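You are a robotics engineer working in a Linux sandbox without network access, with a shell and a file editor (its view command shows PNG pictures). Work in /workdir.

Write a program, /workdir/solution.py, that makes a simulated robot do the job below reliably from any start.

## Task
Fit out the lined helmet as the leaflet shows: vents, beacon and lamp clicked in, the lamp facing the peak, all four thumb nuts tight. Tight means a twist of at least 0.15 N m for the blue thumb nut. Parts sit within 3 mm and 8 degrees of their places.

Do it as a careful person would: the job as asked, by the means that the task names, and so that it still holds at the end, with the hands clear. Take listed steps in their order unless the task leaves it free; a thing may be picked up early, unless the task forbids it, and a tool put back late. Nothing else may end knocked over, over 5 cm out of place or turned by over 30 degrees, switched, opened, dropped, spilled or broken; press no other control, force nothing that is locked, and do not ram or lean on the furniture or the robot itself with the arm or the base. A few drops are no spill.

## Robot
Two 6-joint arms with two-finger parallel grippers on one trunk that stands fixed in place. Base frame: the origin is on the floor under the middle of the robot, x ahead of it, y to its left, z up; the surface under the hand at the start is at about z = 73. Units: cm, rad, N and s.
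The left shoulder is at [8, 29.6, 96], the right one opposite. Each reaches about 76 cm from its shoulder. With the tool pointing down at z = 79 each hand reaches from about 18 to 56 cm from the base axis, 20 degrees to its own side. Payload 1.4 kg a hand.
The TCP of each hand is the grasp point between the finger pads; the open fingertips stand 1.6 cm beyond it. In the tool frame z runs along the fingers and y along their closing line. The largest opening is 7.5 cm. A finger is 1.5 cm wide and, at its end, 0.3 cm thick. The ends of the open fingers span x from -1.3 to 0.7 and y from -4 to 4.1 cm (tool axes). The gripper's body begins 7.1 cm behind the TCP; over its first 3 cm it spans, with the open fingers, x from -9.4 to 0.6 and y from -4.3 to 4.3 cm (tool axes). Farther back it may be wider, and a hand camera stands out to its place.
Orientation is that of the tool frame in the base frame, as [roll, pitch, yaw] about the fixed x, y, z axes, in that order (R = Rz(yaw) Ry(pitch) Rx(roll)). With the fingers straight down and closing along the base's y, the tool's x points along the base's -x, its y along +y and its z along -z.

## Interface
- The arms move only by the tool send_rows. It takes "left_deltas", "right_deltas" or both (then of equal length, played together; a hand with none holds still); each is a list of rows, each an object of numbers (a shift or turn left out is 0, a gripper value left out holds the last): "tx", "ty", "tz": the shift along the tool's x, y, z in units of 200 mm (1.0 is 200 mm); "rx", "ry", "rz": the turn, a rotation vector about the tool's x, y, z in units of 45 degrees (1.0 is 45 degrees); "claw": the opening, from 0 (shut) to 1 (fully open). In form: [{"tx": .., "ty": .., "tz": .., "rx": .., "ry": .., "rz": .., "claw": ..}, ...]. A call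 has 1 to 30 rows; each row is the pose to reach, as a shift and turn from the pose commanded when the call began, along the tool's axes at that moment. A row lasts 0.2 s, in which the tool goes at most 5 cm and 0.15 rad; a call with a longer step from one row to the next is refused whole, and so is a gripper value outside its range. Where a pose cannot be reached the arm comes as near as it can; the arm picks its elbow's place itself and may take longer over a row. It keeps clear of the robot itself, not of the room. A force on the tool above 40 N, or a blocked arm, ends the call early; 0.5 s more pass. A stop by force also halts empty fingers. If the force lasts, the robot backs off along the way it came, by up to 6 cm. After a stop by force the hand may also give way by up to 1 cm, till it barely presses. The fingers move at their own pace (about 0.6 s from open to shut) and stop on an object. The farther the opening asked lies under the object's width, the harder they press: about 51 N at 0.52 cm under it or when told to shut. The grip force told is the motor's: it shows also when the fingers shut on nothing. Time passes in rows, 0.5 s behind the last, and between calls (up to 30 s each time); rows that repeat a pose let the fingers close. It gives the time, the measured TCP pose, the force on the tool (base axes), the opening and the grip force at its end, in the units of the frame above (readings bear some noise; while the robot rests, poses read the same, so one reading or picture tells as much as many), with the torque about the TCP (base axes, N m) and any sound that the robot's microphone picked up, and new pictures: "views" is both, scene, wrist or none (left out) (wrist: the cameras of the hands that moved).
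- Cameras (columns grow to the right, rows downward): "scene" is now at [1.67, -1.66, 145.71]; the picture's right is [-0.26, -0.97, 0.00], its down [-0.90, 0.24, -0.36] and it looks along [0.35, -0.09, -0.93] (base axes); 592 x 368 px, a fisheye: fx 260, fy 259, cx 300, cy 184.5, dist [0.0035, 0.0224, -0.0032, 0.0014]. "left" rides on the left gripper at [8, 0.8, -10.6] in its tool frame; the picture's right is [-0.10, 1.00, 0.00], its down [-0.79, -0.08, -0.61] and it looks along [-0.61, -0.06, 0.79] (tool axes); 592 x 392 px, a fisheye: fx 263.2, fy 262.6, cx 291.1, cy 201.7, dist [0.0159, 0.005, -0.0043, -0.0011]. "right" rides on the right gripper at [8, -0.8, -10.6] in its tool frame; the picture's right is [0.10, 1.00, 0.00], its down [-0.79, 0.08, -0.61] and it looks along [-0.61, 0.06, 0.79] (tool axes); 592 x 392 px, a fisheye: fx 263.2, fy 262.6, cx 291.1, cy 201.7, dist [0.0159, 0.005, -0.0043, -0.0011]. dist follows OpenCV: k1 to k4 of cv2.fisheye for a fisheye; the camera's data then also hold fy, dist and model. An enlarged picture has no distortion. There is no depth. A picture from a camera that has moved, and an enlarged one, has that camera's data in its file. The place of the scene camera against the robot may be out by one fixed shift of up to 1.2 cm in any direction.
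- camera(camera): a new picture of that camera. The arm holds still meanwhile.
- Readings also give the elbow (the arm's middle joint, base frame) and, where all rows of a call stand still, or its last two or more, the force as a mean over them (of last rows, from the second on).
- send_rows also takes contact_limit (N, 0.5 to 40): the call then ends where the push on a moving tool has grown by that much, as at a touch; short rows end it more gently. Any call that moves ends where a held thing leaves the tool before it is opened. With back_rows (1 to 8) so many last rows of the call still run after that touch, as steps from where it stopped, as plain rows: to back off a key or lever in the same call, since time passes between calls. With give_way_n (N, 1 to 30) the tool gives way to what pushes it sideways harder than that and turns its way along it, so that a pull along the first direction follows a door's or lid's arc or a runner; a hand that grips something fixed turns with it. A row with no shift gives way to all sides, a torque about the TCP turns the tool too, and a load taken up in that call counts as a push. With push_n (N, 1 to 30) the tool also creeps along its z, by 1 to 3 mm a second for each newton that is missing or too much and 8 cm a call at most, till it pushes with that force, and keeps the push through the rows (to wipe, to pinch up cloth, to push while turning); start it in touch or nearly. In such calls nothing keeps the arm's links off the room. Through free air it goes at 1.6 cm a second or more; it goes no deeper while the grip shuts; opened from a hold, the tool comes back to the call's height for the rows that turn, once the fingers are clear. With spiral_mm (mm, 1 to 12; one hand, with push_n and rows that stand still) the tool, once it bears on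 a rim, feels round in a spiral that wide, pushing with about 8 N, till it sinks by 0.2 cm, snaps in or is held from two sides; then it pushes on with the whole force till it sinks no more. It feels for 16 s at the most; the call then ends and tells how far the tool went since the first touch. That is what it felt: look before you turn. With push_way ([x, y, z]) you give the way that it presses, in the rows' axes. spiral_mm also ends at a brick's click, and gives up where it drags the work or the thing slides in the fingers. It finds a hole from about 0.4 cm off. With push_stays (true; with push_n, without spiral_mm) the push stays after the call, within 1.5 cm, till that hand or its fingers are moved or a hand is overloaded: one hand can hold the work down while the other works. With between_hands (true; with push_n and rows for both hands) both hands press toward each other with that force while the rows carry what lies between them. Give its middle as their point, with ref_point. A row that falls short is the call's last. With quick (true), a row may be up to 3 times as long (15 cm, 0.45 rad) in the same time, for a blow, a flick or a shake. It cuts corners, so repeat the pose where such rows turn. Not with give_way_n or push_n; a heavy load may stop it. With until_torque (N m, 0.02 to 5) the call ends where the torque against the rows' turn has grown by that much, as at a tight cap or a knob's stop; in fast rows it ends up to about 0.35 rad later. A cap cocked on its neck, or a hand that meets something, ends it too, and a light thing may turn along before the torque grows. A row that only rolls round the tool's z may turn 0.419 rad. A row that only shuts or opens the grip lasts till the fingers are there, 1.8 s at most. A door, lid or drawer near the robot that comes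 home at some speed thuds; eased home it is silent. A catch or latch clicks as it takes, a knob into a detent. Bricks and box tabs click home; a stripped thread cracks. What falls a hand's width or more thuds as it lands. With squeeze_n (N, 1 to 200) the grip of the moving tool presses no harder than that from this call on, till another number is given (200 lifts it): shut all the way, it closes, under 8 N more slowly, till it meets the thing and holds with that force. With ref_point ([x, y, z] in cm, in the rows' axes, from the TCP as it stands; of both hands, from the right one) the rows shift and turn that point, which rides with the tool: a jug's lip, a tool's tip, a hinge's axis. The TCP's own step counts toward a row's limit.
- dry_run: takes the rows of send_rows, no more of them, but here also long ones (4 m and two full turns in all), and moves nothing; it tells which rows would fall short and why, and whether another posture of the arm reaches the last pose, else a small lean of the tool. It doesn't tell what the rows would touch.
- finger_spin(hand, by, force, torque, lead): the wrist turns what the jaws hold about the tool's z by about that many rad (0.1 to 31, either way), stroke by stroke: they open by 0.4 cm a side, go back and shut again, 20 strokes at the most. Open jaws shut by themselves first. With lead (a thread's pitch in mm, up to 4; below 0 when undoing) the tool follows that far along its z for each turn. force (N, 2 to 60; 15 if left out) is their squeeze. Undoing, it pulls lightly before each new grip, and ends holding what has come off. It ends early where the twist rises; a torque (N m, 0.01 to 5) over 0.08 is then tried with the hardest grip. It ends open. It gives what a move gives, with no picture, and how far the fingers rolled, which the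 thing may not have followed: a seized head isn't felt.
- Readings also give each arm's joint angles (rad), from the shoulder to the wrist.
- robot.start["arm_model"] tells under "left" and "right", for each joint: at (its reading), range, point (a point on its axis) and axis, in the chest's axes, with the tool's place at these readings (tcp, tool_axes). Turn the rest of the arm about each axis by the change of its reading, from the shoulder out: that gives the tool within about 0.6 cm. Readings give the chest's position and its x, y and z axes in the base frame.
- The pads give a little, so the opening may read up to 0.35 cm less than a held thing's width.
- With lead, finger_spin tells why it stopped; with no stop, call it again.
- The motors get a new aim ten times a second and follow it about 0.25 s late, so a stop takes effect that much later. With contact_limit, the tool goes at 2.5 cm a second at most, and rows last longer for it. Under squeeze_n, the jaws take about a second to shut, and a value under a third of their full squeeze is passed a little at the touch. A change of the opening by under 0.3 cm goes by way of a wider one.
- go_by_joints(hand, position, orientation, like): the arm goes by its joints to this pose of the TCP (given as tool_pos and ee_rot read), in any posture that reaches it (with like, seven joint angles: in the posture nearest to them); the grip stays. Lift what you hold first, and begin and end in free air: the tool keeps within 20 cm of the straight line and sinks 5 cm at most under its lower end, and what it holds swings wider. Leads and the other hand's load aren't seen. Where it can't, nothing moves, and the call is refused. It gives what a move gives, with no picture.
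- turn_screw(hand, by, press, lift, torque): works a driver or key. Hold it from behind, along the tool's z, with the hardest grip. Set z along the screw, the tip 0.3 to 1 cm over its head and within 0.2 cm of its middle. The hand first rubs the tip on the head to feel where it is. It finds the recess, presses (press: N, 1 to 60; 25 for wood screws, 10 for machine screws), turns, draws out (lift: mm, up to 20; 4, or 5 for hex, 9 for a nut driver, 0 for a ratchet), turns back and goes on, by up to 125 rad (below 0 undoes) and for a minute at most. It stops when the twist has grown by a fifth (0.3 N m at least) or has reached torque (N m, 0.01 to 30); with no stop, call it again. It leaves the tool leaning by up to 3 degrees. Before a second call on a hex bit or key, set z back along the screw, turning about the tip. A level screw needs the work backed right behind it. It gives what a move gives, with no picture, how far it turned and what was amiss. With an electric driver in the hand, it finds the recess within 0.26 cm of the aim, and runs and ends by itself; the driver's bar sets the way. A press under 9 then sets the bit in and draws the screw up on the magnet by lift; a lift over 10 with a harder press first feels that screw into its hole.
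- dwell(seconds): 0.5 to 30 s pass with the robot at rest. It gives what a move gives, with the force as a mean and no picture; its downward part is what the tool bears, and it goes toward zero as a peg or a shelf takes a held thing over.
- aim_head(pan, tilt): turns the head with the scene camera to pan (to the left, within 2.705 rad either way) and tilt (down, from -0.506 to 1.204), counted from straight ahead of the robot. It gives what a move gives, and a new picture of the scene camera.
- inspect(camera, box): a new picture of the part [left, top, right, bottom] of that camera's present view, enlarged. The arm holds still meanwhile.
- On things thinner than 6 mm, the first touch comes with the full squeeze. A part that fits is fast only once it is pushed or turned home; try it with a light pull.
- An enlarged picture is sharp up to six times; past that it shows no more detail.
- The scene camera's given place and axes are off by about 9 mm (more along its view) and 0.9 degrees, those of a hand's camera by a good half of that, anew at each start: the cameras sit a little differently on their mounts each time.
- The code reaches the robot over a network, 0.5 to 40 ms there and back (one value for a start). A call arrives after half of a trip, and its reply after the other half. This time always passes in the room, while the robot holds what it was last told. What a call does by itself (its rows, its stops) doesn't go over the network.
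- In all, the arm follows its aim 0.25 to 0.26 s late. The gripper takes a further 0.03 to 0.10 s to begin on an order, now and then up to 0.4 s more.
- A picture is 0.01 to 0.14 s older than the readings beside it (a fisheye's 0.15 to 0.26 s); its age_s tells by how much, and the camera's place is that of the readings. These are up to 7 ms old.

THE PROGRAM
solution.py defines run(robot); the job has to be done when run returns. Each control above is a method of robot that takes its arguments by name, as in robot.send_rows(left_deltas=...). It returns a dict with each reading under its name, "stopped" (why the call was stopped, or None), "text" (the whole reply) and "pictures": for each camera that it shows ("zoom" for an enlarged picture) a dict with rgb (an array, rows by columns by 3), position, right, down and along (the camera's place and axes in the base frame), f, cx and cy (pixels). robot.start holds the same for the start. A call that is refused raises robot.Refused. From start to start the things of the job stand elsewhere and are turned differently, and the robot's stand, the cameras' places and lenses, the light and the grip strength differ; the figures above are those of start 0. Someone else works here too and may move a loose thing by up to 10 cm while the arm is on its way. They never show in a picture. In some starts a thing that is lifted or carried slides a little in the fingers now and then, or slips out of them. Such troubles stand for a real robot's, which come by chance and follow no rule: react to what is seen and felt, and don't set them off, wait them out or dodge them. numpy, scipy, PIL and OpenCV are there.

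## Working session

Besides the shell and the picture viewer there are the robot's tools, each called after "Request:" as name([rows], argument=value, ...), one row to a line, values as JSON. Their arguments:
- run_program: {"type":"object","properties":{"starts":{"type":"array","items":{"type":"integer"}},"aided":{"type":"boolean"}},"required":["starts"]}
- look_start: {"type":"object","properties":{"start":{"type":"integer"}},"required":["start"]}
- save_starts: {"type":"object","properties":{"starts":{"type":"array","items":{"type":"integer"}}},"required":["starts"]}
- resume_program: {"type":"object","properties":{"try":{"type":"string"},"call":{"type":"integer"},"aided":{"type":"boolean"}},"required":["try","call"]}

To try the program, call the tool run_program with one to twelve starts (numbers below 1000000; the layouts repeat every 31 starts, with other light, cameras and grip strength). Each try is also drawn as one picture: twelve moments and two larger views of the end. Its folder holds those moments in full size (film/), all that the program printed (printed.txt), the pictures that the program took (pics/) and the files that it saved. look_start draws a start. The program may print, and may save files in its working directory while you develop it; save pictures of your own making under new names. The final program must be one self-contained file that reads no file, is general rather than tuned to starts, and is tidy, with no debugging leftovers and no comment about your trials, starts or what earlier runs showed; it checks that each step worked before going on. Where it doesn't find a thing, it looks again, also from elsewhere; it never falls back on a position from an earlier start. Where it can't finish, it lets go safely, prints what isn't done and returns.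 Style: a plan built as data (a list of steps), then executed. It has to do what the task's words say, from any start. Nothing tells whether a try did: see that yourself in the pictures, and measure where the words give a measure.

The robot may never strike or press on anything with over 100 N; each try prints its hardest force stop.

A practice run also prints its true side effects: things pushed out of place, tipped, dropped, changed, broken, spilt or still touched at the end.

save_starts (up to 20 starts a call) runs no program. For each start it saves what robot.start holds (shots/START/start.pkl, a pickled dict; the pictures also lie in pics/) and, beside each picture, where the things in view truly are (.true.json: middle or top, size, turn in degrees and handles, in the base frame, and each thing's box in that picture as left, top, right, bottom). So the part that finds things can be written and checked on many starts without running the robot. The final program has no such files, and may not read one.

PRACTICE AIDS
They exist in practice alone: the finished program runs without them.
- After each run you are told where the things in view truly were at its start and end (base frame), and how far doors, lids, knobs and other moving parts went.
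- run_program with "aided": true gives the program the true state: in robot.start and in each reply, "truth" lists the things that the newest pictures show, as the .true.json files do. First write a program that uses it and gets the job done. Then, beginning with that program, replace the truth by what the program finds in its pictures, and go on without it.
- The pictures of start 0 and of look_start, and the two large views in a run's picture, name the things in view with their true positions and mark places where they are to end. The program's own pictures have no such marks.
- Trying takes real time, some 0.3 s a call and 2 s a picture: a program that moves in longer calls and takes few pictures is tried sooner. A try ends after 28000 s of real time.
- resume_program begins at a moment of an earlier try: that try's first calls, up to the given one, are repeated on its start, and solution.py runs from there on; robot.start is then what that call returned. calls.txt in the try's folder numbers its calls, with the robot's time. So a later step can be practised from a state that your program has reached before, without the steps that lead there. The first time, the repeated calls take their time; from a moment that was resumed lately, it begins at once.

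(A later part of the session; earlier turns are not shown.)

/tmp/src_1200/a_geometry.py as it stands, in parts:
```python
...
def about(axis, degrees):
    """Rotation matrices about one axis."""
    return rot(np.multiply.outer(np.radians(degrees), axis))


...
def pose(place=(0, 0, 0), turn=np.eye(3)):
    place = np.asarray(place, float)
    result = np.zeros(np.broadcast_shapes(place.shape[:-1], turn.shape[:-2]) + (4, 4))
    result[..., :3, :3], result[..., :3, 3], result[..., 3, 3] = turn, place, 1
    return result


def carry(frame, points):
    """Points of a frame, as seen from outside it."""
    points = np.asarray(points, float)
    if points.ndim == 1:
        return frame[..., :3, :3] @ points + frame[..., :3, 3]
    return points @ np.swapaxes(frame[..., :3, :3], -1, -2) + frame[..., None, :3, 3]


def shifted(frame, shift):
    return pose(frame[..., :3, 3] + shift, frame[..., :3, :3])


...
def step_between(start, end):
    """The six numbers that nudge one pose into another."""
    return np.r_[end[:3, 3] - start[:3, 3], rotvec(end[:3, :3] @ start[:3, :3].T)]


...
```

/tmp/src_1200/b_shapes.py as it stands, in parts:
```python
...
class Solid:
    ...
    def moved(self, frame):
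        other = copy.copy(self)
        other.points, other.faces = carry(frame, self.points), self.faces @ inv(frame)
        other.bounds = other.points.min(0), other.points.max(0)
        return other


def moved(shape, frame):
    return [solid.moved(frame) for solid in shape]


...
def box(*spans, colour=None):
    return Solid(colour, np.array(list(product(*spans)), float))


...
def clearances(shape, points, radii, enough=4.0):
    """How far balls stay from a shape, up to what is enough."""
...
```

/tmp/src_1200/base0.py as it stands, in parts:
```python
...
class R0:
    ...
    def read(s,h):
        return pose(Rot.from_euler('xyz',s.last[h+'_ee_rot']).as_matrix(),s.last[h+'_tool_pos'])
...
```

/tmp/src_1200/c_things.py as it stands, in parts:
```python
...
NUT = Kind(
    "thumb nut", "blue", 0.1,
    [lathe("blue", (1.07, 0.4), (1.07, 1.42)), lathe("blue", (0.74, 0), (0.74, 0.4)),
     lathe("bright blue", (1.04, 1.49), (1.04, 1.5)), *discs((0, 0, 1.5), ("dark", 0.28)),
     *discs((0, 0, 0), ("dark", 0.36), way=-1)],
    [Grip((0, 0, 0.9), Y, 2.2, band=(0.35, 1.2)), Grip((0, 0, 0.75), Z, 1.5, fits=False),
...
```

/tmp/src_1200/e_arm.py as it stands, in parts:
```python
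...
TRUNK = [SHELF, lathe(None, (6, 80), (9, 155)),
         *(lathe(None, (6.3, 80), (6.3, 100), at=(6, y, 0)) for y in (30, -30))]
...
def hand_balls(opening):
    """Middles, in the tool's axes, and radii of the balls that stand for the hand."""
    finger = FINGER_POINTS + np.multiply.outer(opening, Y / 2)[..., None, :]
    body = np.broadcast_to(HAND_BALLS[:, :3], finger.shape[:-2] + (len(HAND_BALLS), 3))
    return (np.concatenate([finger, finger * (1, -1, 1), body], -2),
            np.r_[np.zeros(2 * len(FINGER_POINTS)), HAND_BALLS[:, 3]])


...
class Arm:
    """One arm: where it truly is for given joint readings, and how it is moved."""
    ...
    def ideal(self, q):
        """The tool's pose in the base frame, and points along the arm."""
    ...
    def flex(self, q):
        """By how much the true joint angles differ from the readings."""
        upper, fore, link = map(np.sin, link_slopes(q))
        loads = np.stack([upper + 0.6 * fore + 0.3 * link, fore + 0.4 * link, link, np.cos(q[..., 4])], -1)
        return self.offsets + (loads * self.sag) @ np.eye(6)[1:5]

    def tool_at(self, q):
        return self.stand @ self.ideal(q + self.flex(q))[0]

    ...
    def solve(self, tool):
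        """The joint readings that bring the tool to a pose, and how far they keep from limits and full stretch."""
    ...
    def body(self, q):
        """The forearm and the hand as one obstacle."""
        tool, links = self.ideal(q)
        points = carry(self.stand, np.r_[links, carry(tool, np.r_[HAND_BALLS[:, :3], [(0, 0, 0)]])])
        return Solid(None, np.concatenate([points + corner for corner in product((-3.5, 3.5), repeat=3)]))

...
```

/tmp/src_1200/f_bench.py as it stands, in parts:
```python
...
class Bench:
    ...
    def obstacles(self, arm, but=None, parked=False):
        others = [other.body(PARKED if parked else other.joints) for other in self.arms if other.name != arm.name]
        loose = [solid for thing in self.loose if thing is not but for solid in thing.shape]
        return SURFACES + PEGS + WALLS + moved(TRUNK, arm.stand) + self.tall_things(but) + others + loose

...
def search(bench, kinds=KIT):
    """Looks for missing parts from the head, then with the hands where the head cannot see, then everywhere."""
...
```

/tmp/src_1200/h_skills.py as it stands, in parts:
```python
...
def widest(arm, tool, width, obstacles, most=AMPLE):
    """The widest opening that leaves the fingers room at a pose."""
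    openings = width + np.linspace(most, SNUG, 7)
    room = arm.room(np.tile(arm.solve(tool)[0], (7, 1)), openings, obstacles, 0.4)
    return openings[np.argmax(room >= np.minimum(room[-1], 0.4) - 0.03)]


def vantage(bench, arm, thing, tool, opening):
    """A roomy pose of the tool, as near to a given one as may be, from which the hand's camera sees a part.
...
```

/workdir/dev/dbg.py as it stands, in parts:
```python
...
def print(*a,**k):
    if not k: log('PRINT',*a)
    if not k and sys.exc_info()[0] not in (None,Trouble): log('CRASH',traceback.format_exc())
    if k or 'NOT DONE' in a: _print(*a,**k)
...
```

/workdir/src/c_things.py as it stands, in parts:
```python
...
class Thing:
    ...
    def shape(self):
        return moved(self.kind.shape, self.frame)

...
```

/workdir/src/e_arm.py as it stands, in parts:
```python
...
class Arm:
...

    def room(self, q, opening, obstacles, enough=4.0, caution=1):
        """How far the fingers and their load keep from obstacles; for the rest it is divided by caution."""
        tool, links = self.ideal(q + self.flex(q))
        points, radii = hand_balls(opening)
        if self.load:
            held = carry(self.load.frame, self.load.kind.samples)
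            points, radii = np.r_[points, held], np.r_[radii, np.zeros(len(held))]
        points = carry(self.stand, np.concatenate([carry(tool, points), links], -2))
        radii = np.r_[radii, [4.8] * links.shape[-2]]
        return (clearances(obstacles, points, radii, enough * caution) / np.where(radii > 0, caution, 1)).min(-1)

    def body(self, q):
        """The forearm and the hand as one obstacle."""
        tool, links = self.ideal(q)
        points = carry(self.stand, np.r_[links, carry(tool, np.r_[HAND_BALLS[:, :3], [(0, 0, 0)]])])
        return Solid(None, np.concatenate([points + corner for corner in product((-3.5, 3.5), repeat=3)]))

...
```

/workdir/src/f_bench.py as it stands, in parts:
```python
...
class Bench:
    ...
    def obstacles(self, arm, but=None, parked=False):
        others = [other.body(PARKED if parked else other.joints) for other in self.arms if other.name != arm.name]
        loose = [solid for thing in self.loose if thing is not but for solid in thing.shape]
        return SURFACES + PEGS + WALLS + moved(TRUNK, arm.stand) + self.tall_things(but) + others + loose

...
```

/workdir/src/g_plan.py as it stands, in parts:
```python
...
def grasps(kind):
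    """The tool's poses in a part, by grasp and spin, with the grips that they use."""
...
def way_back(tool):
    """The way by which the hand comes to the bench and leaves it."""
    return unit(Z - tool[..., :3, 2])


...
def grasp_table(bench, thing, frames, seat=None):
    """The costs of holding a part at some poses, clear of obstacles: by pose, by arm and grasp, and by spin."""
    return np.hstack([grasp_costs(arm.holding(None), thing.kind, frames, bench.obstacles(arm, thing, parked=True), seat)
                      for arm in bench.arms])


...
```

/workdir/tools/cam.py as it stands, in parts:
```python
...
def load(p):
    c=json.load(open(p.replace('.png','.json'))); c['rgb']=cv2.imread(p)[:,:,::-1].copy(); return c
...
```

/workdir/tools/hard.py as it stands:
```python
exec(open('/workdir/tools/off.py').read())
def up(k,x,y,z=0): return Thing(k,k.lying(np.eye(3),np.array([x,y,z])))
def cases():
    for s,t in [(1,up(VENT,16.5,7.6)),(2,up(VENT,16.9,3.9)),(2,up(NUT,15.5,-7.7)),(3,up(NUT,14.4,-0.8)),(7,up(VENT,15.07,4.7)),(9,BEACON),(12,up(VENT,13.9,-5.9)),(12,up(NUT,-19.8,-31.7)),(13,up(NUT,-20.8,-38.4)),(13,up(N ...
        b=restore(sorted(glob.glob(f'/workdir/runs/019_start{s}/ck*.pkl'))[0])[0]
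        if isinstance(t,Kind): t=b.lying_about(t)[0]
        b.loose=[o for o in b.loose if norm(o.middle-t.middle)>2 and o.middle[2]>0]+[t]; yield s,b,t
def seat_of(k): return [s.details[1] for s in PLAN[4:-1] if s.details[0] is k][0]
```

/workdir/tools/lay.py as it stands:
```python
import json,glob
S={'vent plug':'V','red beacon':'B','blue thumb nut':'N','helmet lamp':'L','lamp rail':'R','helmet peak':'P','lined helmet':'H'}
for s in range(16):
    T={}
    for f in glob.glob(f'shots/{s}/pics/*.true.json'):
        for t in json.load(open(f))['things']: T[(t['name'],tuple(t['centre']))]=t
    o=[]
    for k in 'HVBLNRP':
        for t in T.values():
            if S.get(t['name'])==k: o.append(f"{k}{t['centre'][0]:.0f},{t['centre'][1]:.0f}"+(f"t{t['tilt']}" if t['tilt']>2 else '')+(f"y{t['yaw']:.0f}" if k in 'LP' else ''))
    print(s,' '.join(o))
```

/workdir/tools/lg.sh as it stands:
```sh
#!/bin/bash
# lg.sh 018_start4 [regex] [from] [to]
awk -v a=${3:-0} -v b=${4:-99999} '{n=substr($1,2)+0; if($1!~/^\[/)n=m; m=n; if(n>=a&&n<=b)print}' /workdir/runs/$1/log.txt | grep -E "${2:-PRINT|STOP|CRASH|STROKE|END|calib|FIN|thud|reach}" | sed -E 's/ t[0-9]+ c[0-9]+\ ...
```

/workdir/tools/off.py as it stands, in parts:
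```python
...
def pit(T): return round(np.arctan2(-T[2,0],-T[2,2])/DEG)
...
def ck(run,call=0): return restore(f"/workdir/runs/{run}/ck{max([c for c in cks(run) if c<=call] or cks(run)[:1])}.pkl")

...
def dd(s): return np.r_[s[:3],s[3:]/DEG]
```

View /tmp/m.jpg

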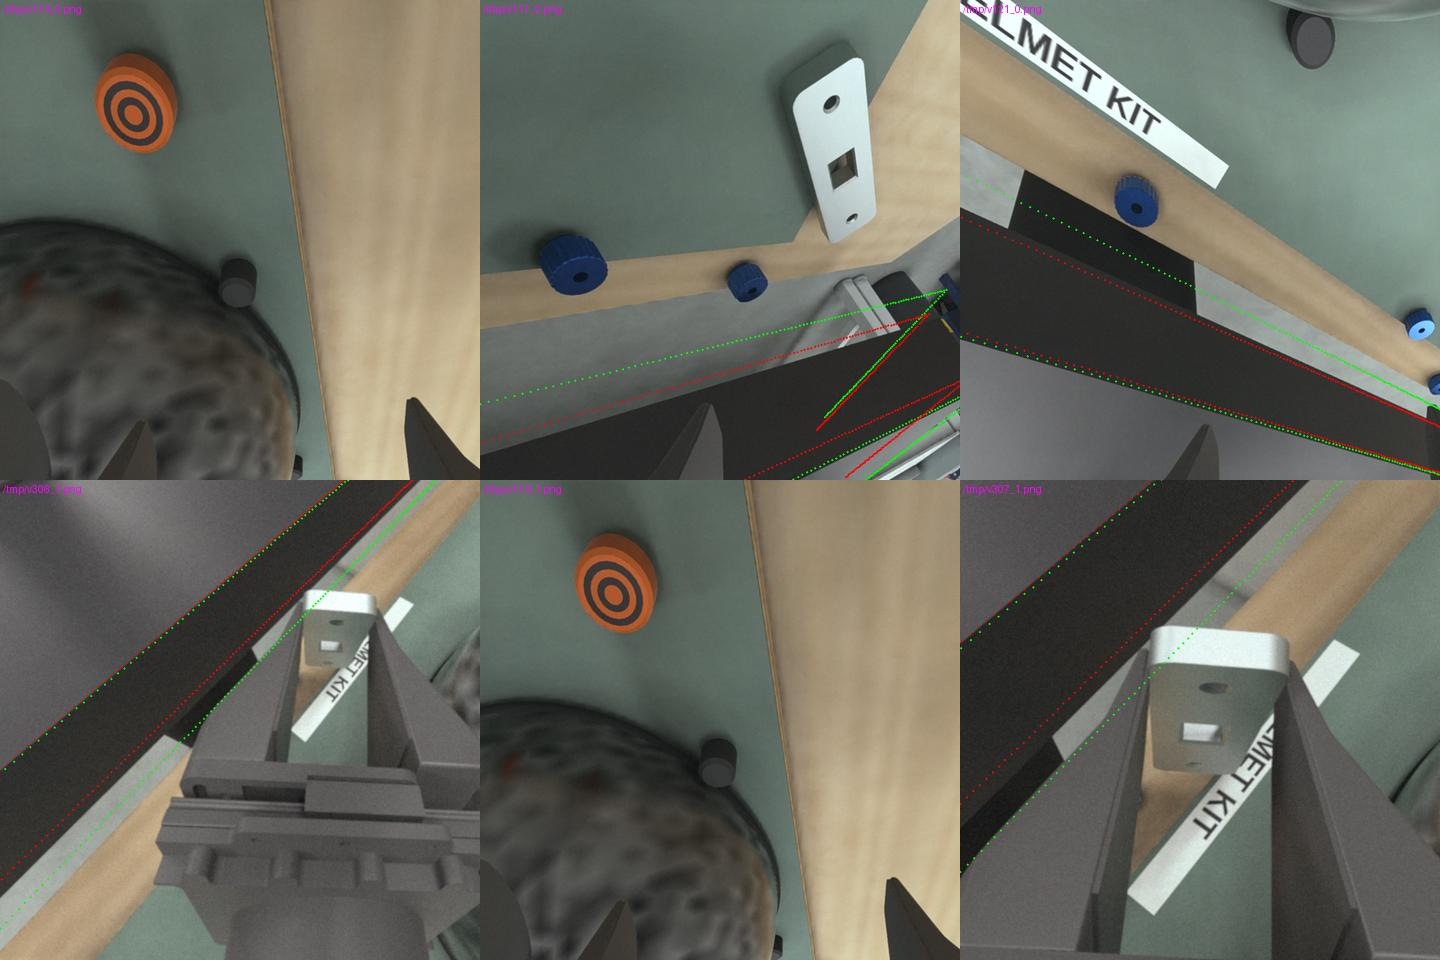

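```bash
cd /workdir && python3 - <<'E'
import sys; sys.path.insert(0,'tools'); from ed import sub
sub('e',(('    def room(self','    def body('),'''    def balls(self, q, opening):
        """Middles, in the base frame, and radii of the balls that stand for the ideal arm and its load."""
        tool, links = self.ideal(q)
        points, radii = hand_balls(opening)
        if self.load:
            held = carry(self.load.frame, self.load.kind.samples)
            points, radii = np.r_[points, held], np.r_[radii, np.zeros(len(held))]
        return np.concatenate([carry(tool, points), links], -2), np.r_[radii, [4.8] * links.shape[-2]]

    def room(self, q, opening, obstacles, enough=4.0, caution=1):
        """How far the fingers and their load keep from obstacles and the trunk; for the rest it is divided by caution."""
        points, radii = self.balls(q + self.flex(q), opening)
        gaps = np.minimum(clearances(obstacles, carry(self.stand, points), radii, enough * caution),
                          clearances(TRUNK, *self.balls(q, opening), enough * caution))
        return (gaps / np.where(radii > 0, caution, 1)).min(-1)

'''))
sub('f',(' + moved(TRUNK, arm.stand)',''))
E
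python3 -c "
import pickle
for s in (1,9):
    o=pickle.load(open(f'runs/006_start{s}/out.pkl','rb')); print(type(o),len(o)); 
    print(str(o if not isinstance(o,dict) else {k:str(v)[:600] for k,v in o.items()})[:1500])
"; ls tools dev
```

```text
<class 'list'> 210
[('gbj', 'left', array([ 0.05,  0.06,  0.23,  0.05, -0.21,  0.3 ]), 0.6999999999999997, 't: 2.3\nleft_tool_pos: [38.05, 28.06, 92.23]\nleft_ee_rot: [3.14, 0.178, 2.972]\nleft_ft_force: [0.2, 0.7, 1.6]\nleft_torque: [0.03, 0.05, 0.04]\nleft_width: 7.51\nleft_finger_force: 0.1\nleft_joint angles: [0.065, 0.209, 0.0, 1.808, 0.948, 1.553, -0.101]\nleft_elbow: [13.51, 29.48, 121.81]\nright_tool_pos: [27.21, -19.33, 102.34]\nright_ee_rot: [3.136, 0.0, 3.142]\nright_ft_force: [-0.4, -0.2, 0.2]\nright_torque: [0.02, 0.0, -0.01]\nright_width: 7.51\nright_finger_force: 0.1\nright_joint angles: [0.391, 0.03, 0.0, 1.623, 1.487, 1.566, 0.391]\nright_elbow: [8.61, -28.91, 122.41]\nchest position: [0.01, 0.01, 96.0]\nchest axes: [[1.0, 0.0, 0.0], [0.0, 1.0, 0.0], [0.0, 0.0, 1.0]]\nhead pan, tilt: [-0.204, 1.133]'), ('s', 'left', array([ 0.07415221,  0.22904547,  1.81962471,  0.91635104,  1.57030697,
       -0.09674709]), array([ 0.075,  0.227,  1.817,  0.922,  1.569, -0.096]), array([[-9.70432571e-01,  1.67418580e-01,  1.73872496e-01,
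         3.82900000e+01],
       [ 1.67173509e-01,  9.85795045e-01, -1.61600518e-02,
         2.79700000e+01],
       [-1.74108138e-01,  1.33846346e-02, -9.84635571e-01,
         9.14400000e+01],
       [ 0.00000000e+00,  0.00000000e+00,  0.00000000e+00,
         1.00000000e+00]]), [-1.8, -0.2, -0.3], [-0.04, -0.01, -0.05]), ('s', 'left', array([ 0.07062206,  0.22808347,  1.81976125,  0.9227402 ,  1.56679923,
       -0.09634574]), array([ 0.073,  0.227,  1.817
<class 'list'> 210
[('gbj', 'left', array([ 0.08, -0.06,  0.26,  0.12, -0.51,  0.26]), 0.7999999999999998, 't: 2.9\nleft_tool_pos: [38.08, 27.94, 92.26]\nleft_ee_rot: [3.138, 0.183, 2.971]\nleft_ft_force: [0.1, -0.2, -0.3]\nleft_torque: [0.01, 0.05, 0.04]\nleft_width: 7.51\nleft_finger_force: 0.2\nleft_joint angles: [0.07, 0.206, 0.0, 1.812, 0.942, 1.557, -0.098]\nleft_elbow: [13.4, 29.5, 121.8]\nright_tool_pos: [30.13, -14.44, 102.31]\nright_ee_rot: [-3.14, 0.003, -3.138]\nright_ft_force: [-0.5, -0.4, 0.3]\nright_torque: [0.03, -0.01, 0.03]\nright_width: 7.51\nright_finger_force: 0.0\nright_joint angles: [0.501, 0.215, 0.0, 1.414, 1.51, 1.574, 0.497]\nright_elbow: [12.7, -26.31, 121.8]\nchest position: [0.01, 0.01, 95.98]\nchest axes: [[1.0, 0.0, 0.0], [0.0, 1.0, 0.0], [0.0, 0.0, 1.0]]\nhead pan, tilt: [0.229, 0.649]'), ('s', 'left', array([ 0.07415221,  0.22904547,  1.81962471,  0.91635104,  1.57030697,
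       -0.09674709]), array([ 0.075,  0.222,  1.82 ,  0.918,  1.569, -0.098]), array([[-9.68886691e-01,  1.70936886e-01,  1.78994866e-01,
         3.82900000e+01],
       [ 1.70900535e-01,  9.85162556e-01, -1.57399272e-02,
         2.79800000e+01],
       [-1.79029573e-01,  1.53401123e-02, -9.83724094e-01,
         9.15500000e+01],
       [ 0.00000000e+00,  0.00000000e+00,  0.00000000e+00,
         1.00000000e+00]]), [2.2, 0.9, 1.2], [-0.05, 0.02, -0.07]), ('s', 'left', array([ 0.07062206,  0.22808347,  1.81976125,  0.9227402 ,  1.56679923,
       -0.09634574]), array([ 0.07 ,  0.222,  1.82 , 
dev:
dbg.py
t1.py
t2.py
t3.py
t4.py
t5.py
t6.py
t7.py
t8.py
t9.py

tools:
ba.py
ba2.py
ba3.py
board.py
body.py
body2.py
build.py
cam.py
carve.py
chroma.py
data.py
dims.py
ed.py
feas.py
fing.py
hard.py
kin1.py
lay.py
lg.sh
lint.py
mont.py
off.py
plot.py
press.py
seats.py
slice.py
stiff.py
stud.py
sum.sh
vis.py
```

```bash
cd /workdir && cat tools/body2.py | head -40; python3 -c "
import pickle,collections
o=pickle.load(open('runs/006_start1/out.pkl','rb')); print(collections.Counter(e[0] for e in o)); e=[e for e in o if e[0] not in('s','gbj')][-1]; print(str(e)[:300],'....',str(e)[-900:])"; cat > /tmp/b.py <<'E'
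exec(open('/workdir/tools/hard.py').read())
b,_=ck('026_start199',107)
for xy in [(-21.1,-38.5),(-20.9,-38.4),(-20.3,-6.65),(-19.8,-31.7),(-20.9,-42),(-20.9,-45),(-20.9,-47.5),(-20.9,-50.3)]:
    t=up(NUT,*xy); b.loose.append(t)
    T=grasp_table(b,t,t.frame[None])[0]; tools,grips=grasps(NUT); col,sp=np.unravel_index(T.argmin(),T.shape); a,g=divmod(col,len(grips))
    U=t.frame@tools[g,sp]
    print(xy,T.min().round(2),np.isfinite(T).sum(),a,(grips[g].short,grips[g].width,grips[g].cost),U[:3,2],U[:3,0],pit(U))
    b.loose.remove(t)
E
OMP_NUM_THREADS=1 python3 /tmp/b.py
```

```text
exec(open('tools/body.py').read().split('best=[]')[0].replace("ok+=[groups(Q[-1])]","ok+=[Q[-1]]").replace("ok+=[groups(Q[k-1])]; bad+=[groups(Q[k])]; bad[-1]['q']=Q[k]","ok+=[Q[k-1]]; bad+=[Q[k]]"))
from scipy.optimize import minimize
Q=ok+bad; y=np.r_[np.ones(len(ok)),-np.ones(len(bad))]; T=np.array([fk('right',q) for q in Q]); G=[groups(q) for q in Q]
J=np.array([np.r_[g['j5'],g['link']] for g in G])
def sd(P,b):
    d=np.maximum([-15,-45,b[1]]-P,P-[b[0],45,b[2]]); s=np.linalg.norm(d.clip(0),axis=-1)+d.max(-1).clip(max=0)
    c=np.hypot(np.hypot(P[...,0]-6,P[...,1]+30),(P[...,2]-P[...,2].clip(85,96)))-b[3]
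    return np.minimum(s,c)
S0=np.array([[8,0,-10.6,2.5],[2,0,-12,1],[0,4,.5,1.5],[-1.5,5,-3,2.5],[-2,6,-6.5,3],[-7,6,-6.5,3],[-2,2,-8.5,3],[-7,2,-8.5,3],[-4.4,0,-13,3.5]])
def clr(x):
    S=S0+x[8:].reshape(-1,4); S=np.r_[S,S*[1,-1,1,1]]; P=np.einsum('nij,pj->npi',T[:,:3,:3],S[:,:3])+T[:,None,:3,3]; b=x[:4]+[15,77,85,5.5]
    return np.c_[sd(P,b)-S[:,3],sd(J,b)-4-x[4:8]]
f=lambda x:np.log1p(np.exp(-y*clr(x).min(1)/.25)).clip(max=6).sum()+.3*(x**2).sum()
r=minimize(f,np.zeros(8+S0.size),method='BFGS',options=dict(maxiter=60)); c=clr(r.x); print(r.x[:8],(S0+r.x[8:].reshape(-1,4)).round(1)); print(np.bincount(c.argmin(1)[y<0]))
for i in np.argsort(y*c.min(1))[:8]: print(y[i],c[i].min().round(1),c[i].argmin(),Q[i].round(2),T[i,:3,3].round())
Counter({'d': 110, 's': 96, 'gbj': 4})
('d', 'right', array([[0.38412284, 0.24467591, 1.98162771, 0.71814275, 1.73478745,
        0.33595964],
       [0.47791259, 0.27497534, 1.9969662 , 0.66225883, 1.7914178 ,
        0.41077589],
       [0.54988   , 0.29822491, 2.00873583, 0.61937758, 1.8348718 ,
        0.46818442],
       [0.61055133 .... 02538, 2.25374504,
        1.02157184],
       [1.26696291, 0.52988354, 2.12600841, 0.1921091 , 2.2678472 ,
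        1.04020267],
       [1.28983683, 0.53727312, 2.12974924, 0.17847984, 2.2816585 ,
        1.05844923],
       [1.31225767, 0.54451633, 2.13341597, 0.16512055, 2.29519622,
        1.07633438],
       [1.33425133, 0.55162153, 2.13701283, 0.1520158 , 2.30847602,
        1.09387876],
       [1.35584133, 0.55859633, 2.14054369, 0.13915156, 2.32151208,
        1.11110114],
       [1.37704912, 0.56544766, 2.14401203, 0.12651505, 2.33431737,
        1.12801863],
       [1.3978943 , 0.57218184, 2.14742108, 0.11409461, 2.34690371,
        1.14464686]]), "right hand would fall short: row 12, 13, 14, 15, 16, 17, 18, 19, 20, 21, 22, 23, 24, 25, 26, 27, 28, 29, 30 (row 12: the arm would meet the robot's body; short by 0.4 cm and 0.0 rad; no clear posture reaches the last pose from here)")
(-21.1, -38.5) inf 0 0 (0, 2.2, 0) [ 0.  0. -1.] [-1.  0.  0.] 0
(-20.9, -38.4) inf 0 0 (0, 2.2, 0) [ 0.  0. -1.] [-1.  0.  0.] 0
(-20.3, -6.65) inf 0 0 (0, 2.2, 0) [ 0.  0. -1.] [-1.  0.  0.] 0
(-19.8, -31.7) 0.8 38 1 (0, 2.2, 0) [-0.34  0.   -0.94] [-0.94  0.    0.34] -20
(-20.9, -42) inf 0 0 (0, 2.2, 0) [ 0.  0. -1.] [-1.  0.  0.] 0
(-20.9, -45) 2.64 2 1 (0, 2.2, 1) [-0.42  0.   -0.91] [-0.91  0.    0.42] -25
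(-20.9, -47.5) 1.14 16 1 (0, 2.2, 0) [-0.57  0.   -0.82] [-0.82  0.    0.57] -35
(-20.9, -50.3) 0.89 17 1 (0, 2.2, 0) [-0.57  0.   -0.82] [-0.82  0.    0.57] -35
```

```bash
cd /workdir && cat > /tmp/c.py <<'E'
exec(open('/workdir/tools/hard.py').read())
a=Arm(Fake,'right'); R=[]
for s in (1,9):
    for e in pickle.load(open(f'runs/006_start{s}/out.pkl','rb')):
        if e[0]!='d': continue
        m=re.search(r"\(row (\d+): the arm would meet the robot's body",e[3])
        Q=e[2]
        if m:
            k=int(m[1])-1
            if k<1: continue
            P,r=a.balls(Q[k],7.5); c=clearances(TRUNK,P,r); i=c.argmin()
            R.append((a.room(Q[k-1],7.5,[]),a.room(Q[k],7.5,[]),i,*P[i]))
R=np.array(sorted(R)); print(len(R)); print(R[::max(1,len(R)//45)].round(1)); print(R[-12:].round(1))
E
OMP_NUM_THREADS=1 python3 /tmp/c.py
```

```text
92
[[ -2.8  -2.9  96.   13.  -43.8  83.5]
 [ -2.   -2.9 104.   17.5  -7.6  87.3]
 [ -1.5  -1.5  84.   17.  -40.7  84.8]
 [ -1.2  -1.4  84.   17.1 -35.2  80.9]
 [ -1.1  -1.6  83.   14.5 -44.4  82.9]
 [ -1.1  -1.2  84.   17.3 -38.8  81.2]
 [ -1.   -1.6  84.   15.6   1.9  86.4]
 [ -0.9  -1.2  84.   17.1 -37.9  86.5]
 [ -0.9  -1.2  84.   17.3 -12.   85.8]
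 [ -0.8  -1.   84.   10.5  -6.4  87. ]
 [ -0.8  -1.   84.   17.5 -28.8  80.8]
 [ -0.7  -1.3  84.   16.1   1.8  86.7]
 [ -0.6  -1.1  84.   17.4  -1.9  85.2]
 [ -0.5  -0.9  35.   15.4 -35.7  78.7]
 [ -0.5  -0.9  83.   15.4 -33.   79.6]
 [ -0.5  -0.8  83.   15.5 -36.2  82.4]
 [ -0.4  -0.9  84.   17.6  -9.8  85.6]
 [ -0.3  -0.7  41.   15.4 -40.2  78.2]
 [ -0.3  -0.8  83.   15.5 -36.6  80.2]
 [ -0.2  -1.1 104.   18.8  13.3  88.4]
 [ -0.2  -0.6  83.   15.7  -9.7  81.1]
 [ -0.1  -0.6  11.   15.7 -40.1  84.8]
 [ -0.1  -0.8  41.   15.5  -0.   84.1]
 [ -0.1  -0.4  67.   15.9 -38.5  84.3]
 [ -0.1  -0.6  83.   15.7 -39.2  79.1]
 [ -0.1  -0.5  41.   15.8 -18.1  80.8]
 [ -0.1  -0.5  79.   15.8 -41.5  79.5]
 [ -0.1  -0.7  41.   15.6   5.4  83.1]
 [ -0.1  -0.4  41.   15.9 -28.5  82.4]
 [ -0.   -0.3  41.   16.  -33.4  82.3]
 [ -0.   -1.1  84.   17.4 -43.2  84. ]
 [  0.   -0.4  83.   15.9 -42.2  83. ]
 [  0.   -0.2  13.   16.1 -12.2  85.4]
 [  0.1  -0.4  84.   14.7 -15.9  87.6]
 [  0.1  -0.3  83.   16.  -35.   80.1]
 [  0.1  -0.6  41.   15.7   8.8  81.8]
 [  0.2  -0.1  37.   15.3  -0.8  85.7]
 [  0.2  -0.7  41.   15.6  11.1  84.9]
 [  0.3  -0.3  37.   16.    2.5  83.8]
 [  0.3  -0.1  79.   16.2 -41.7  77.8]
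 [  0.4  -0.4  41.   15.9   4.1  80.8]
 [  0.4  -0.2  79.   12.  -31.   91.7]
 [  0.4  -0.3  37.   16.    8.9  82.5]
 [  0.6   0.2  90.   17.2 -46.4  80. ]
 [  0.7   0.5  31.   16.8  -1.8  84.1]
 [  0.9  -0.3  41.   16.  -12.9  82.2]]
[[  0.4  -0.4  41.   15.9   4.1  80.8]
 [  0.4   0.1  36.   15.1   1.4  85.9]
 [  0.4  -0.2  79.   12.  -31.   91.7]
 [  0.4   0.4  92.   17.4   9.9  79.9]
 [  0.4  -0.3  37.   16.    8.9  82.5]
 [  0.5  -0.2  47.   16.1   1.1  85.3]
 [  0.6   0.2  90.   17.2 -46.4  80. ]
 [  0.7  -0.   81.   16.3 -42.1  80. ]
 [  0.7   0.5  31.   16.8  -1.8  84.1]
 [  0.8  -0.3  37.   16.    1.   83.4]
 [  0.9  -0.3  41.   16.  -12.9  82.2]
 [  1.3   0.9  81.   13.2 -30.   95. ]]
```

```bash
cd /workdir && cat > /tmp/b.py <<'E'
exec(open('/workdir/tools/hard.py').read())
b,_=ck('026_start199',107)
names=['surf']*4+['peg']*4+['wall']*3
for xy in [(-20.9,-38.4),(-20.3,-6.65)]:
  t=up(NUT,*xy)
  for arm in b.arms:
   ob=b.obstacles(arm,parked=True)
   for short,z,roll in ((0,.95,0),(0,1.4,0),(0.6,.95,0),(0.6,1.2,0),(0,1.15,11),(0,1.15,-11),(0.6,1.15,11),(0.6,1.15,-11),(0.4,1.,22),(0.4,1.,-22)):
    Y_,P_=np.meshgrid(np.arange(0,360,5),np.arange(-80,81,2.5)); Y_,P_=Y_.ravel(),P_.ravel()
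    R=about(Z,Y_)@about(X,roll)@about(Y,180+P_)
    T=pose(np.r_[xy,z]-R[:,:,2]*(1.05+short),R)
    q,sl=arm.solve(T); ok=np.flatnonzero(sl>0.06)
    if not len(ok): continue
    rm=arm.room(q[ok],2.8,ob,0.5,caution=3); i=ok[rm.argmax()]
    P,r=arm.balls(q[i]+arm.flex(q[i]),2.8); c=clearances(ob,carry(arm.stand,P),r); c2=clearances(TRUNK,*arm.balls(q[i],2.8))
    print(xy,arm.name,short,z,roll,'room',rm.max().round(2),'n',(rm>0.1).sum(),'yaw',Y_[i],'pitch',P_[i],'slack',sl[i].round(2),'z',T[i,:3,2],'obst',c.argmin(),c.min().round(2),'trunk',c2.argmin(),c2.min().round(2))
E
OMP_NUM_THREADS=1 python3 /tmp/b.py
```

```text
(-20.9, -38.4) left 0 0.95 0 room -0.62 n 0 yaw 40 pitch 32.5 slack 0.08 z [-0.41 -0.35 -0.84] obst 79 -0.34 trunk 35 -0.62
(-20.9, -38.4) left 0 1.4 0 room -0.49 n 0 yaw 40 pitch 35.0 slack 0.08 z [-0.44 -0.37 -0.82] obst 79 -0.37 trunk 29 -0.49
(-20.9, -38.4) left 0.6 0.95 0 room -0.38 n 0 yaw 40 pitch 35.0 slack 0.08 z [-0.44 -0.37 -0.82] obst 79 -0.33 trunk 29 -0.38
(-20.9, -38.4) left 0.6 1.2 0 room -0.38 n 0 yaw 40 pitch 35.0 slack 0.09 z [-0.44 -0.37 -0.82] obst 79 -0.08 trunk 29 -0.38
(-20.9, -38.4) left 0 1.15 11 room -1.32 n 0 yaw 210 pitch -62.5 slack 0.22 z [-0.72 -0.52 -0.45] obst 84 -3.96 trunk 73 -1.27
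(-20.9, -38.4) left 0 1.15 -11 room -0.54 n 0 yaw 30 pitch 30.0 slack 0.15 z [-0.35 -0.39 -0.85] obst 37 -0.44 trunk 35 -0.54
(-20.9, -38.4) left 0.6 1.15 11 room -1.15 n 0 yaw 210 pitch -60.0 slack 0.23 z [-0.7  -0.52 -0.49] obst 84 -3.0 trunk 73 -1.15
(-20.9, -38.4) left 0.6 1.15 -11 room -0.32 n 0 yaw 30 pitch 30.0 slack 0.16 z [-0.35 -0.39 -0.85] obst 37 0.07 trunk 35 -0.32
(-20.9, -38.4) left 0.4 1.0 22 room -1.37 n 0 yaw 200 pitch -62.5 slack 0.12 z [-0.77 -0.47 -0.43] obst 84 -3.84 trunk 79 -1.37
(-20.9, -38.4) left 0.4 1.0 -22 room 0.06 n 0 yaw 10 pitch 22.5 slack 0.08 z [-0.32 -0.41 -0.86] obst 1 0.06 trunk 35 0.37
(-20.9, -38.4) right 0 0.95 0 room -0.16 n 0 yaw 340 pitch 25.0 slack 0.55 z [-0.4   0.14 -0.91] obst 66 -0.09 trunk 84 -0.47
(-20.9, -38.4) right 0 1.4 0 room 0.05 n 0 yaw 20 pitch 27.5 slack 0.62 z [-0.43 -0.16 -0.89] obst 79 0.17 trunk 35 0.07
(-20.9, -38.4) right 0.6 0.95 0 room 0.12 n 2 yaw 15 pitch 27.5 slack 0.64 z [-0.45 -0.12 -0.89] obst 67 0.21 trunk 29 0.31
(-20.9, -38.4) right 0.6 1.2 0 room 0.12 n 2 yaw 15 pitch 27.5 slack 0.64 z [-0.45 -0.12 -0.89] obst 67 0.46 trunk 29 0.3
(-20.9, -38.4) right 0 1.15 11 room -0.06 n 0 yaw 15 pitch 22.5 slack 0.57 z [-0.42  0.07 -0.91] obst 67 0.02 trunk 84 -0.18
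(-20.9, -38.4) right 0 1.15 -11 room 0.1 n 2 yaw 355 pitch 25.0 slack 0.61 z [-0.44 -0.14 -0.89] obst 36 0.1 trunk 71 0.6
(-20.9, -38.4) right 0.6 1.15 11 room 0.14 n 1 yaw 20 pitch 25.0 slack 0.62 z [-0.46  0.02 -0.89] obst 79 0.14 trunk 29 0.15
(-20.9, -38.4) right 0.6 1.15 -11 room 0.3 n 14 yaw 345 pitch 22.5 slack 0.58 z [-0.42 -0.07 -0.91] obst 37 0.61 trunk 71 0.3
(-20.9, -38.4) right 0.4 1.0 22 room -0.08 n 0 yaw 20 pitch 20.0 slack 0.6 z [-0.44  0.21 -0.87] obst 73 -0.08 trunk 84 -0.08
(-20.9, -38.4) right 0.4 1.0 -22 room 0.07 n 0 yaw 10 pitch 20.0 slack 0.58 z [-0.28 -0.41 -0.87] obst 1 0.08 trunk 84 0.2
(-20.3, -6.65) left 0 0.95 0 room 0.08 n 0 yaw 10 pitch 10.0 slack 0.9 z [-0.17 -0.03 -0.98] obst 92 0.25 trunk 35 0.12
(-20.3, -6.65) left 0 1.4 0 room 0.12 n 2 yaw 0 pitch 7.5 slack 0.95 z [-0.13  0.   -0.99] obst 37 0.21 trunk 29 0.34
(-20.3, -6.65) left 0.6 0.95 0 room 0.19 n 3 yaw 5 pitch 7.5 slack 0.92 z [-0.13 -0.01 -0.99] obst 37 0.46 trunk 29 0.19
(-20.3, -6.65) left 0.6 1.2 0 room 0.19 n 6 yaw 5 pitch 7.5 slack 0.92 z [-0.13 -0.01 -0.99] obst 37 0.52 trunk 29 0.19
(-20.3, -6.65) left 0 1.15 11 room 0.04 n 0 yaw 0 pitch 10.0 slack 0.76 z [-0.17  0.19 -0.97] obst 37 0.14 trunk 84 0.12
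(-20.3, -6.65) left 0 1.15 -11 room 0.02 n 0 yaw 10 pitch 10.0 slack 0.73 z [-0.14 -0.22 -0.97] obst 92 0.08 trunk 35 0.02
(-20.3, -6.65) left 0.6 1.15 11 room 0.23 n 9 yaw 355 pitch 10.0 slack 0.72 z [-0.16  0.2  -0.97] obst 37 0.29 trunk 71 0.51
(-20.3, -6.65) left 0.6 1.15 -11 room 0.14 n 2 yaw 320 pitch 27.5 slack 0.49 z [-0.46  0.17 -0.87] obst 13 0.15 trunk 71 0.14
(-20.3, -6.65) left 0.4 1.0 22 room 0.08 n 0 yaw 340 pitch 20.0 slack 0.36 z [-0.2   0.45 -0.87] obst 43 0.08 trunk 83 0.11
(-20.3, -6.65) left 0.4 1.0 -22 room -0.05 n 0 yaw 10 pitch 10.0 slack 0.56 z [-0.11 -0.39 -0.91] obst 91 0.09 trunk 84 -0.14
(-20.3, -6.65) right 0 0.95 0 room -0.08 n 0 yaw 0 pitch 7.5 slack 0.92 z [-0.13  0.   -0.99] obst 37 0.1 trunk 29 -0.08
(-20.3, -6.65) right 0 1.4 0 room -0.07 n 0 yaw 0 pitch 7.5 slack 0.91 z [-0.13  0.   -0.99] obst 37 0.21 trunk 29 -0.07
(-20.3, -6.65) right 0.6 0.95 0 room 0.01 n 0 yaw 0 pitch 7.5 slack 0.9 z [-0.13  0.   -0.99] obst 37 0.17 trunk 29 0.01
(-20.3, -6.65) right 0.6 1.2 0 room 0.01 n 0 yaw 0 pitch 7.5 slack 0.9 z [-0.13  0.   -0.99] obst 37 0.23 trunk 29 0.01
(-20.3, -6.65) right 0 1.15 11 room 0.07 n 0 yaw 355 pitch 10.0 slack 0.96 z [-0.16  0.2  -0.97] obst 37 0.19 trunk 70 0.07
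(-20.3, -6.65) right 0 1.15 -11 room -0.14 n 0 yaw 0 pitch 7.5 slack 0.64 z [-0.13 -0.19 -0.97] obst 92 -0.25 trunk 28 -0.08
(-20.3, -6.65) right 0.6 1.15 11 room 0.09 n 0 yaw 355 pitch 10.0 slack 0.97 z [-0.16  0.2  -0.97] obst 37 0.29 trunk 71 0.09
(-20.3, -6.65) right 0.6 1.15 -11 room -0.08 n 0 yaw 0 pitch 7.5 slack 0.62 z [-0.13 -0.19 -0.97] obst 37 -0.08 trunk 29 -0.04
(-20.3, -6.65) right 0.4 1.0 22 room 0.07 n 0 yaw 350 pitch 15.0 slack 0.82 z [-0.19  0.4  -0.9 ] obst 43 0.11 trunk 77 0.15
(-20.3, -6.65) right 0.4 1.0 -22 room -0.22 n 0 yaw 0 pitch 5.0 slack 0.37 z [-0.09 -0.37 -0.92] obst 92 -0.33 trunk 84 -0.36
```

```bash
cd /workdir && python3 - <<'E'
import sys; sys.path.insert(0,'tools'); from ed import sub
sub('e',('SHELF = box((-20, 16.3), (-46, 46), (77.5, 85.8))','SHELF = box((-20, 16), (-46, 46), (77.6, 85.8))'),
('FRICTION_LAG =','AT_WORK = np.array([0.3, 0.5, 2.3, 0.6, 1.5, 0.3])\nFRICTION_LAG ='),
('''    def solve(self''','''    @property
    def base(self):
        """Where the robot's trunk stands, going by a hand that is truly about where it is read."""
        return shifted(self.stand, (self.tool_at(AT_WORK) - self.stand @ self.ideal(AT_WORK)[0])[:3, 3])

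    def solve(self'''),
('keep from obstacles and the trunk; for the rest it is divided by caution','keep from trunk and obstacles; for the rest, divided by caution'))
sub('f',('SHELF.moved(shifted(arm.stand, (0.8, 0, 0.4)))','SHELF.moved(arm.base)'))
E
cat > /tmp/b.py <<'E'
exec(open('/workdir/tools/hard.py').read())
for run in ('026_start199','025_start168','024_start137'):
  b,_=ck(run,0)
  for xy in [(-21.1,-38.5),(-20.8,-38.4),(-20.3,-6.65)]:
    t=up(NUT,*xy); b.loose.append(t)
    T=grasp_table(b,t,t.frame[None])[0]; tools,grips=grasps(NUT); col,sp=np.unravel_index(T.argmin(),T.shape); a,g=divmod(col,len(grips))
    U=t.frame@tools[g,sp]; arm=b.arms[a]; W=shifted(U,4*way_back(U)); V=vantage(b,arm,t,W,4)
    print(xy,T.min().round(2),np.isfinite(T).sum(),a,(grips[g].short,grips[g].width,grips[g].cost),U[:3,2],pit(U),'vant',V is W,dd(step_between(W,V)),'open',widest(arm,U,2.2,b.obstacles(arm)), arm.room(arm.solve(shifted(U,2*way_back(U)))[0],4,b.obstacles(arm)).round(2))
    b.loose.remove(t)
E
OMP_NUM_THREADS=1 python3 /tmp/b.py; W=170 tools/lg.sh 025_start168 'locate nut|PLAN nut|vantage|PRINT|refit|grip' 183 1200| head -50
```

```text
(-21.1, -38.5) inf 0 0 (0, 2.2, 0) [ 0.  0. -1.] 0 vant True [0. 0. 0. 0. 0. 0.] open 4.0 -2.33
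(-20.8, -38.4) 3.77 1 1 (0, 2.3, 1.5) [-0.38 -0.08 -0.92] -20 vant False [ 2.66 -0.96  3.06  0.56 15.56 10.29] open 3.0 0.06
(-20.3, -6.65) 3.09 3 0 (0, 2.2, 1) [-0.17 -0.04 -0.98] -10 vant False [  6.85   1.12  12.66 -10.26  -7.55  19.84] open 2.8000000000000003 0.0
(-21.1, -38.5) inf 0 0 (0, 2.2, 0) [ 0.  0. -1.] 0 vant False [  2.72   6.07   7.66 -22.22  50.91  14.6 ] open 4.0 -2.34
(-20.8, -38.4) inf 0 0 (0, 2.2, 0) [ 0.  0. -1.] 0 vant False [  4.47  -0.12   9.49 -27.75  34.26  32.84] open 4.0 -2.07
(-20.3, -6.65) 3.4 3 0 (0.6, 2.2, 2) [-0.09  0.   -1.  ] -5 vant False [ 4.74  2.2   5.97  5.99  3.5  -1.39] open 4.0 0.43
(-21.1, -38.5) inf 0 0 (0, 2.2, 0) [ 0.  0. -1.] 0 vant False [  6.32  -1.51   4.61 -37.32   3.17  14.93] open 4.0 -2.26
(-20.8, -38.4) inf 0 0 (0, 2.2, 0) [ 0.  0. -1.] 0 vant False [  2.32   2.62  -0.54 -32.5   23.11   2.66] open 4.0 -1.99
(-20.3, -6.65) 2.9 3 0 (0, 2.2, 1) [-0.17 -0.04 -0.98] -10 vant False [ 2.6  -2.26  3.95  7.59  5.65 -8.02] open 2.8000000000000003 0.01
[188] refit [.03 .01 -.03 .14 -.1 .1] sup .84 n114 o45
[190] refit [0. -.02 -.02 .12 -.08 -.1] sup .84 n111 o46
[191] grip [0] {'squeeze': 12} 3.19
[192] grip [0] {} 3.13
[195] refit [-0. 0. -0. -0. 0. 0.] sup .60 n98 o47
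[195] refit [-.09 .01 -.05 -.28 -.77 .06] sup .77 n97 o48
[201] grip [3.6] {} 3.55
[202] grip [5.1] {} 5.15
[209] refit [.23 .14 -.02 -.06 .14 .06] sup .80 n83 o50
[211] refit [.12 .05 .01 -.02 .1 .18] sup .78 n80 o51
[212] grip [0] {'squeeze': 12} 3.17
[213] grip [0] {} 3.13
[216] refit [0. -0. 0. -0. 0. -0.] sup .37 n77 o52
[216] refit [-.04 .03 -.08 -.35 -.04 -.16] sup .69 n77 o53
[216] refit [-.48 .08 -.17 2.06 4.13 2.09] sup .43 n57 o54
[216] refit [-.1 -.07 -2.78 .59 -48.26 .05] sup .18 n98 o55
[216] refit [1.23 -1.14 .81 -0. 24. 0.] sup .00 n0 o56
[216] refit [1.2 -1.66 .78 -0. 54. 0.] sup .00 n0 o57
[217] grip [0] {} 3.13
[217] vantage [1.85 -3.82 1.63 -28.12 5.35 5.72]
[218] PRINT bring every part within reach: the right arm was stopped: stopped in row 11 (right hand): the held thing left the tool; the commanded pose is now the measured
[234] refit [.17 .14 .08 -.02 .04 .27] sup .84 n90 o61
[236] refit [-.12 -.01 .01 .03 .06 -.03] sup .82 n88 o62
[237] grip [0] {'squeeze': 12} 3.17
[238] grip [0] {} 3.11
[241] refit [-0. 0. -0. -0. 0. -0.] sup .58 n83 o63
[241] refit [.12 .02 -.16 -.28 .27 -.14] sup .64 n83 o64
[241] refit [-.56 -.25 -.61 2.17 -8.83 1.43] sup .42 n77 o65
[241] refit [.39 -.13 .93 -16.34 40.1 -3.9] sup .00 n0 o66
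[241] refit [2.29 .12 1.42 -2.27 51.47 20.25] sup .00 n0 o67
[241] refit [1.17 -1.65 .83 -0. 48. -0.] sup .00 n0 o68
[242] grip [0] {} 3.11
[242] vantage [4.36 -5.95 7.7 4.21 11.06 -11.73]
[253] vantage [5.26 .22 3. 11.3 -12.37 7.95]
[257] refit [0. -0. 0. -0. 0. -0.] sup .04 n83 o71
[257] refit [-.29 -.09 -.3 .05 -1.34 .07] sup .09 n80 o72
[257] refit [.74 .49 .53 -5.48 1.79 -3.39] sup .34 n83 o73
[257] refit [.81 -.47 .84 -1. -34.17 1.39] sup .17 n99 o74
[257] refit [.05 -.89 -.83 -7.09 -29.21 8.75] sup .15 n83 o75
[257] refit [1.21 -.88 .88 0. 36. -0.] sup .00 n0 o76
[263] grip [3.6] {} 3.62
[264] grip [5.2] {} 5.2
[272] refit [0. 0. -.07 .02 .1 -.08] sup .99 n209 o78
[274] refit [.06 .11 -.09 -.01 .08 -.01] sup .93 n206 o79
[276] refit [.12 .07 .01 -.02 .03 .02] sup .95 n203 o80
[277] grip [0] {'squeeze': 12} 2.5
[278] grip [0] {} 2.43
[281] refit [0. 0. 0. 0. -0. -0.] sup .15 n184 o81
[281] refit [.18 -.01 .05 .08 .93 -.02] sup .97 n185 o82
[284] refit [-0. 0. -0. 0. 0. -0.] sup .97 n184 o83
```

```bash
cd /workdir && sed -i 's/  b,_=ck(run,0)/  b,_=ck(run,0); b.loose=[t for t in b.loose if t.kind is PEAK]/' /tmp/b.py && OMP_NUM_THREADS=1 python3 /tmp/b.py; python3 - <<'E'
import json,glob
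for f in glob.glob('/workdir/shots/13/**/*.true.json',recursive=True)[:1]: print(str(json.load(open(f)))[:300])
E
grep -n "13" tools/lay.py | head -3
```

```text
(-21.1, -38.5) 1.56 7 1 (0, 2.2, 0) [-0.5   0.   -0.87] -30 vant False [ 2.02  1.04  0.77 -4.2  11.96 -3.41] open 4.0 0.81
(-20.8, -38.4) 1.12 14 1 (0, 2.2, 0) [-0.5   0.   -0.87] -30 vant False [ 1.2  -0.41  1.42  2.43  2.87 -0.52] open 4.0 1.0
(-20.3, -6.65) 3.09 3 0 (0, 2.2, 1) [-0.17 -0.04 -0.98] -10 vant False [  6.85   1.12  12.66 -10.26  -7.55  19.84] open 2.8000000000000003 0.0
(-21.1, -38.5) 2.14 4 1 (0, 2.2, 0) [-0.48 -0.13 -0.87] -30 vant False [  3.57  -0.46   0.59  -7.85   8.76 -13.06] open 4.0 0.06
(-20.8, -38.4) 1.18 12 1 (0, 2.2, 0) [-0.5   0.   -0.87] -30 vant False [0.96 0.36 0.59 5.22 6.4  2.04] open 4.0 0.95
(-20.3, -6.65) 3.4 3 0 (0.6, 2.2, 2) [-0.09  0.   -1.  ] -5 vant False [ 4.74  2.2   5.97  5.99  3.5  -1.39] open 4.0 0.43
(-21.1, -38.5) 3.15 2 1 (0.6, 2.2, 2) [-0.5   0.   -0.87] -30 vant False [1.84 0.52 0.26 3.1  6.94 2.32] open 4.0 0.65
(-20.8, -38.4) 1.19 9 1 (0, 2.2, 0) [-0.5   0.   -0.87] -30 vant False [ 0.53 -0.71  0.98  7.32  4.49 -1.78] open 4.0 0.87
(-20.3, -6.65) 2.9 3 0 (0, 2.2, 1) [-0.17 -0.04 -0.98] -10 vant False [ 2.6  -2.26  3.95  7.59  5.65 -8.02] open 2.8000000000000003 0.01
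{'time_s': 0.0, 'things': [{'name': 'lamp rail', 'centre': [25.7, -29.4, 74.6], 'size': [11.2, 3.2, 0.9], 'yaw': 42.0, 'tilt': 0, 'foot_top_z': [74.2, 75.1], 'box': [417, 254, 450, 295]}, {'name': 'helmet peak', 'centre': [43.5, -10.4, 75.7], 'size': [9.6, 14.4, 3.0], 'yaw': -93.0, 'tilt': 0, 'foot_
```

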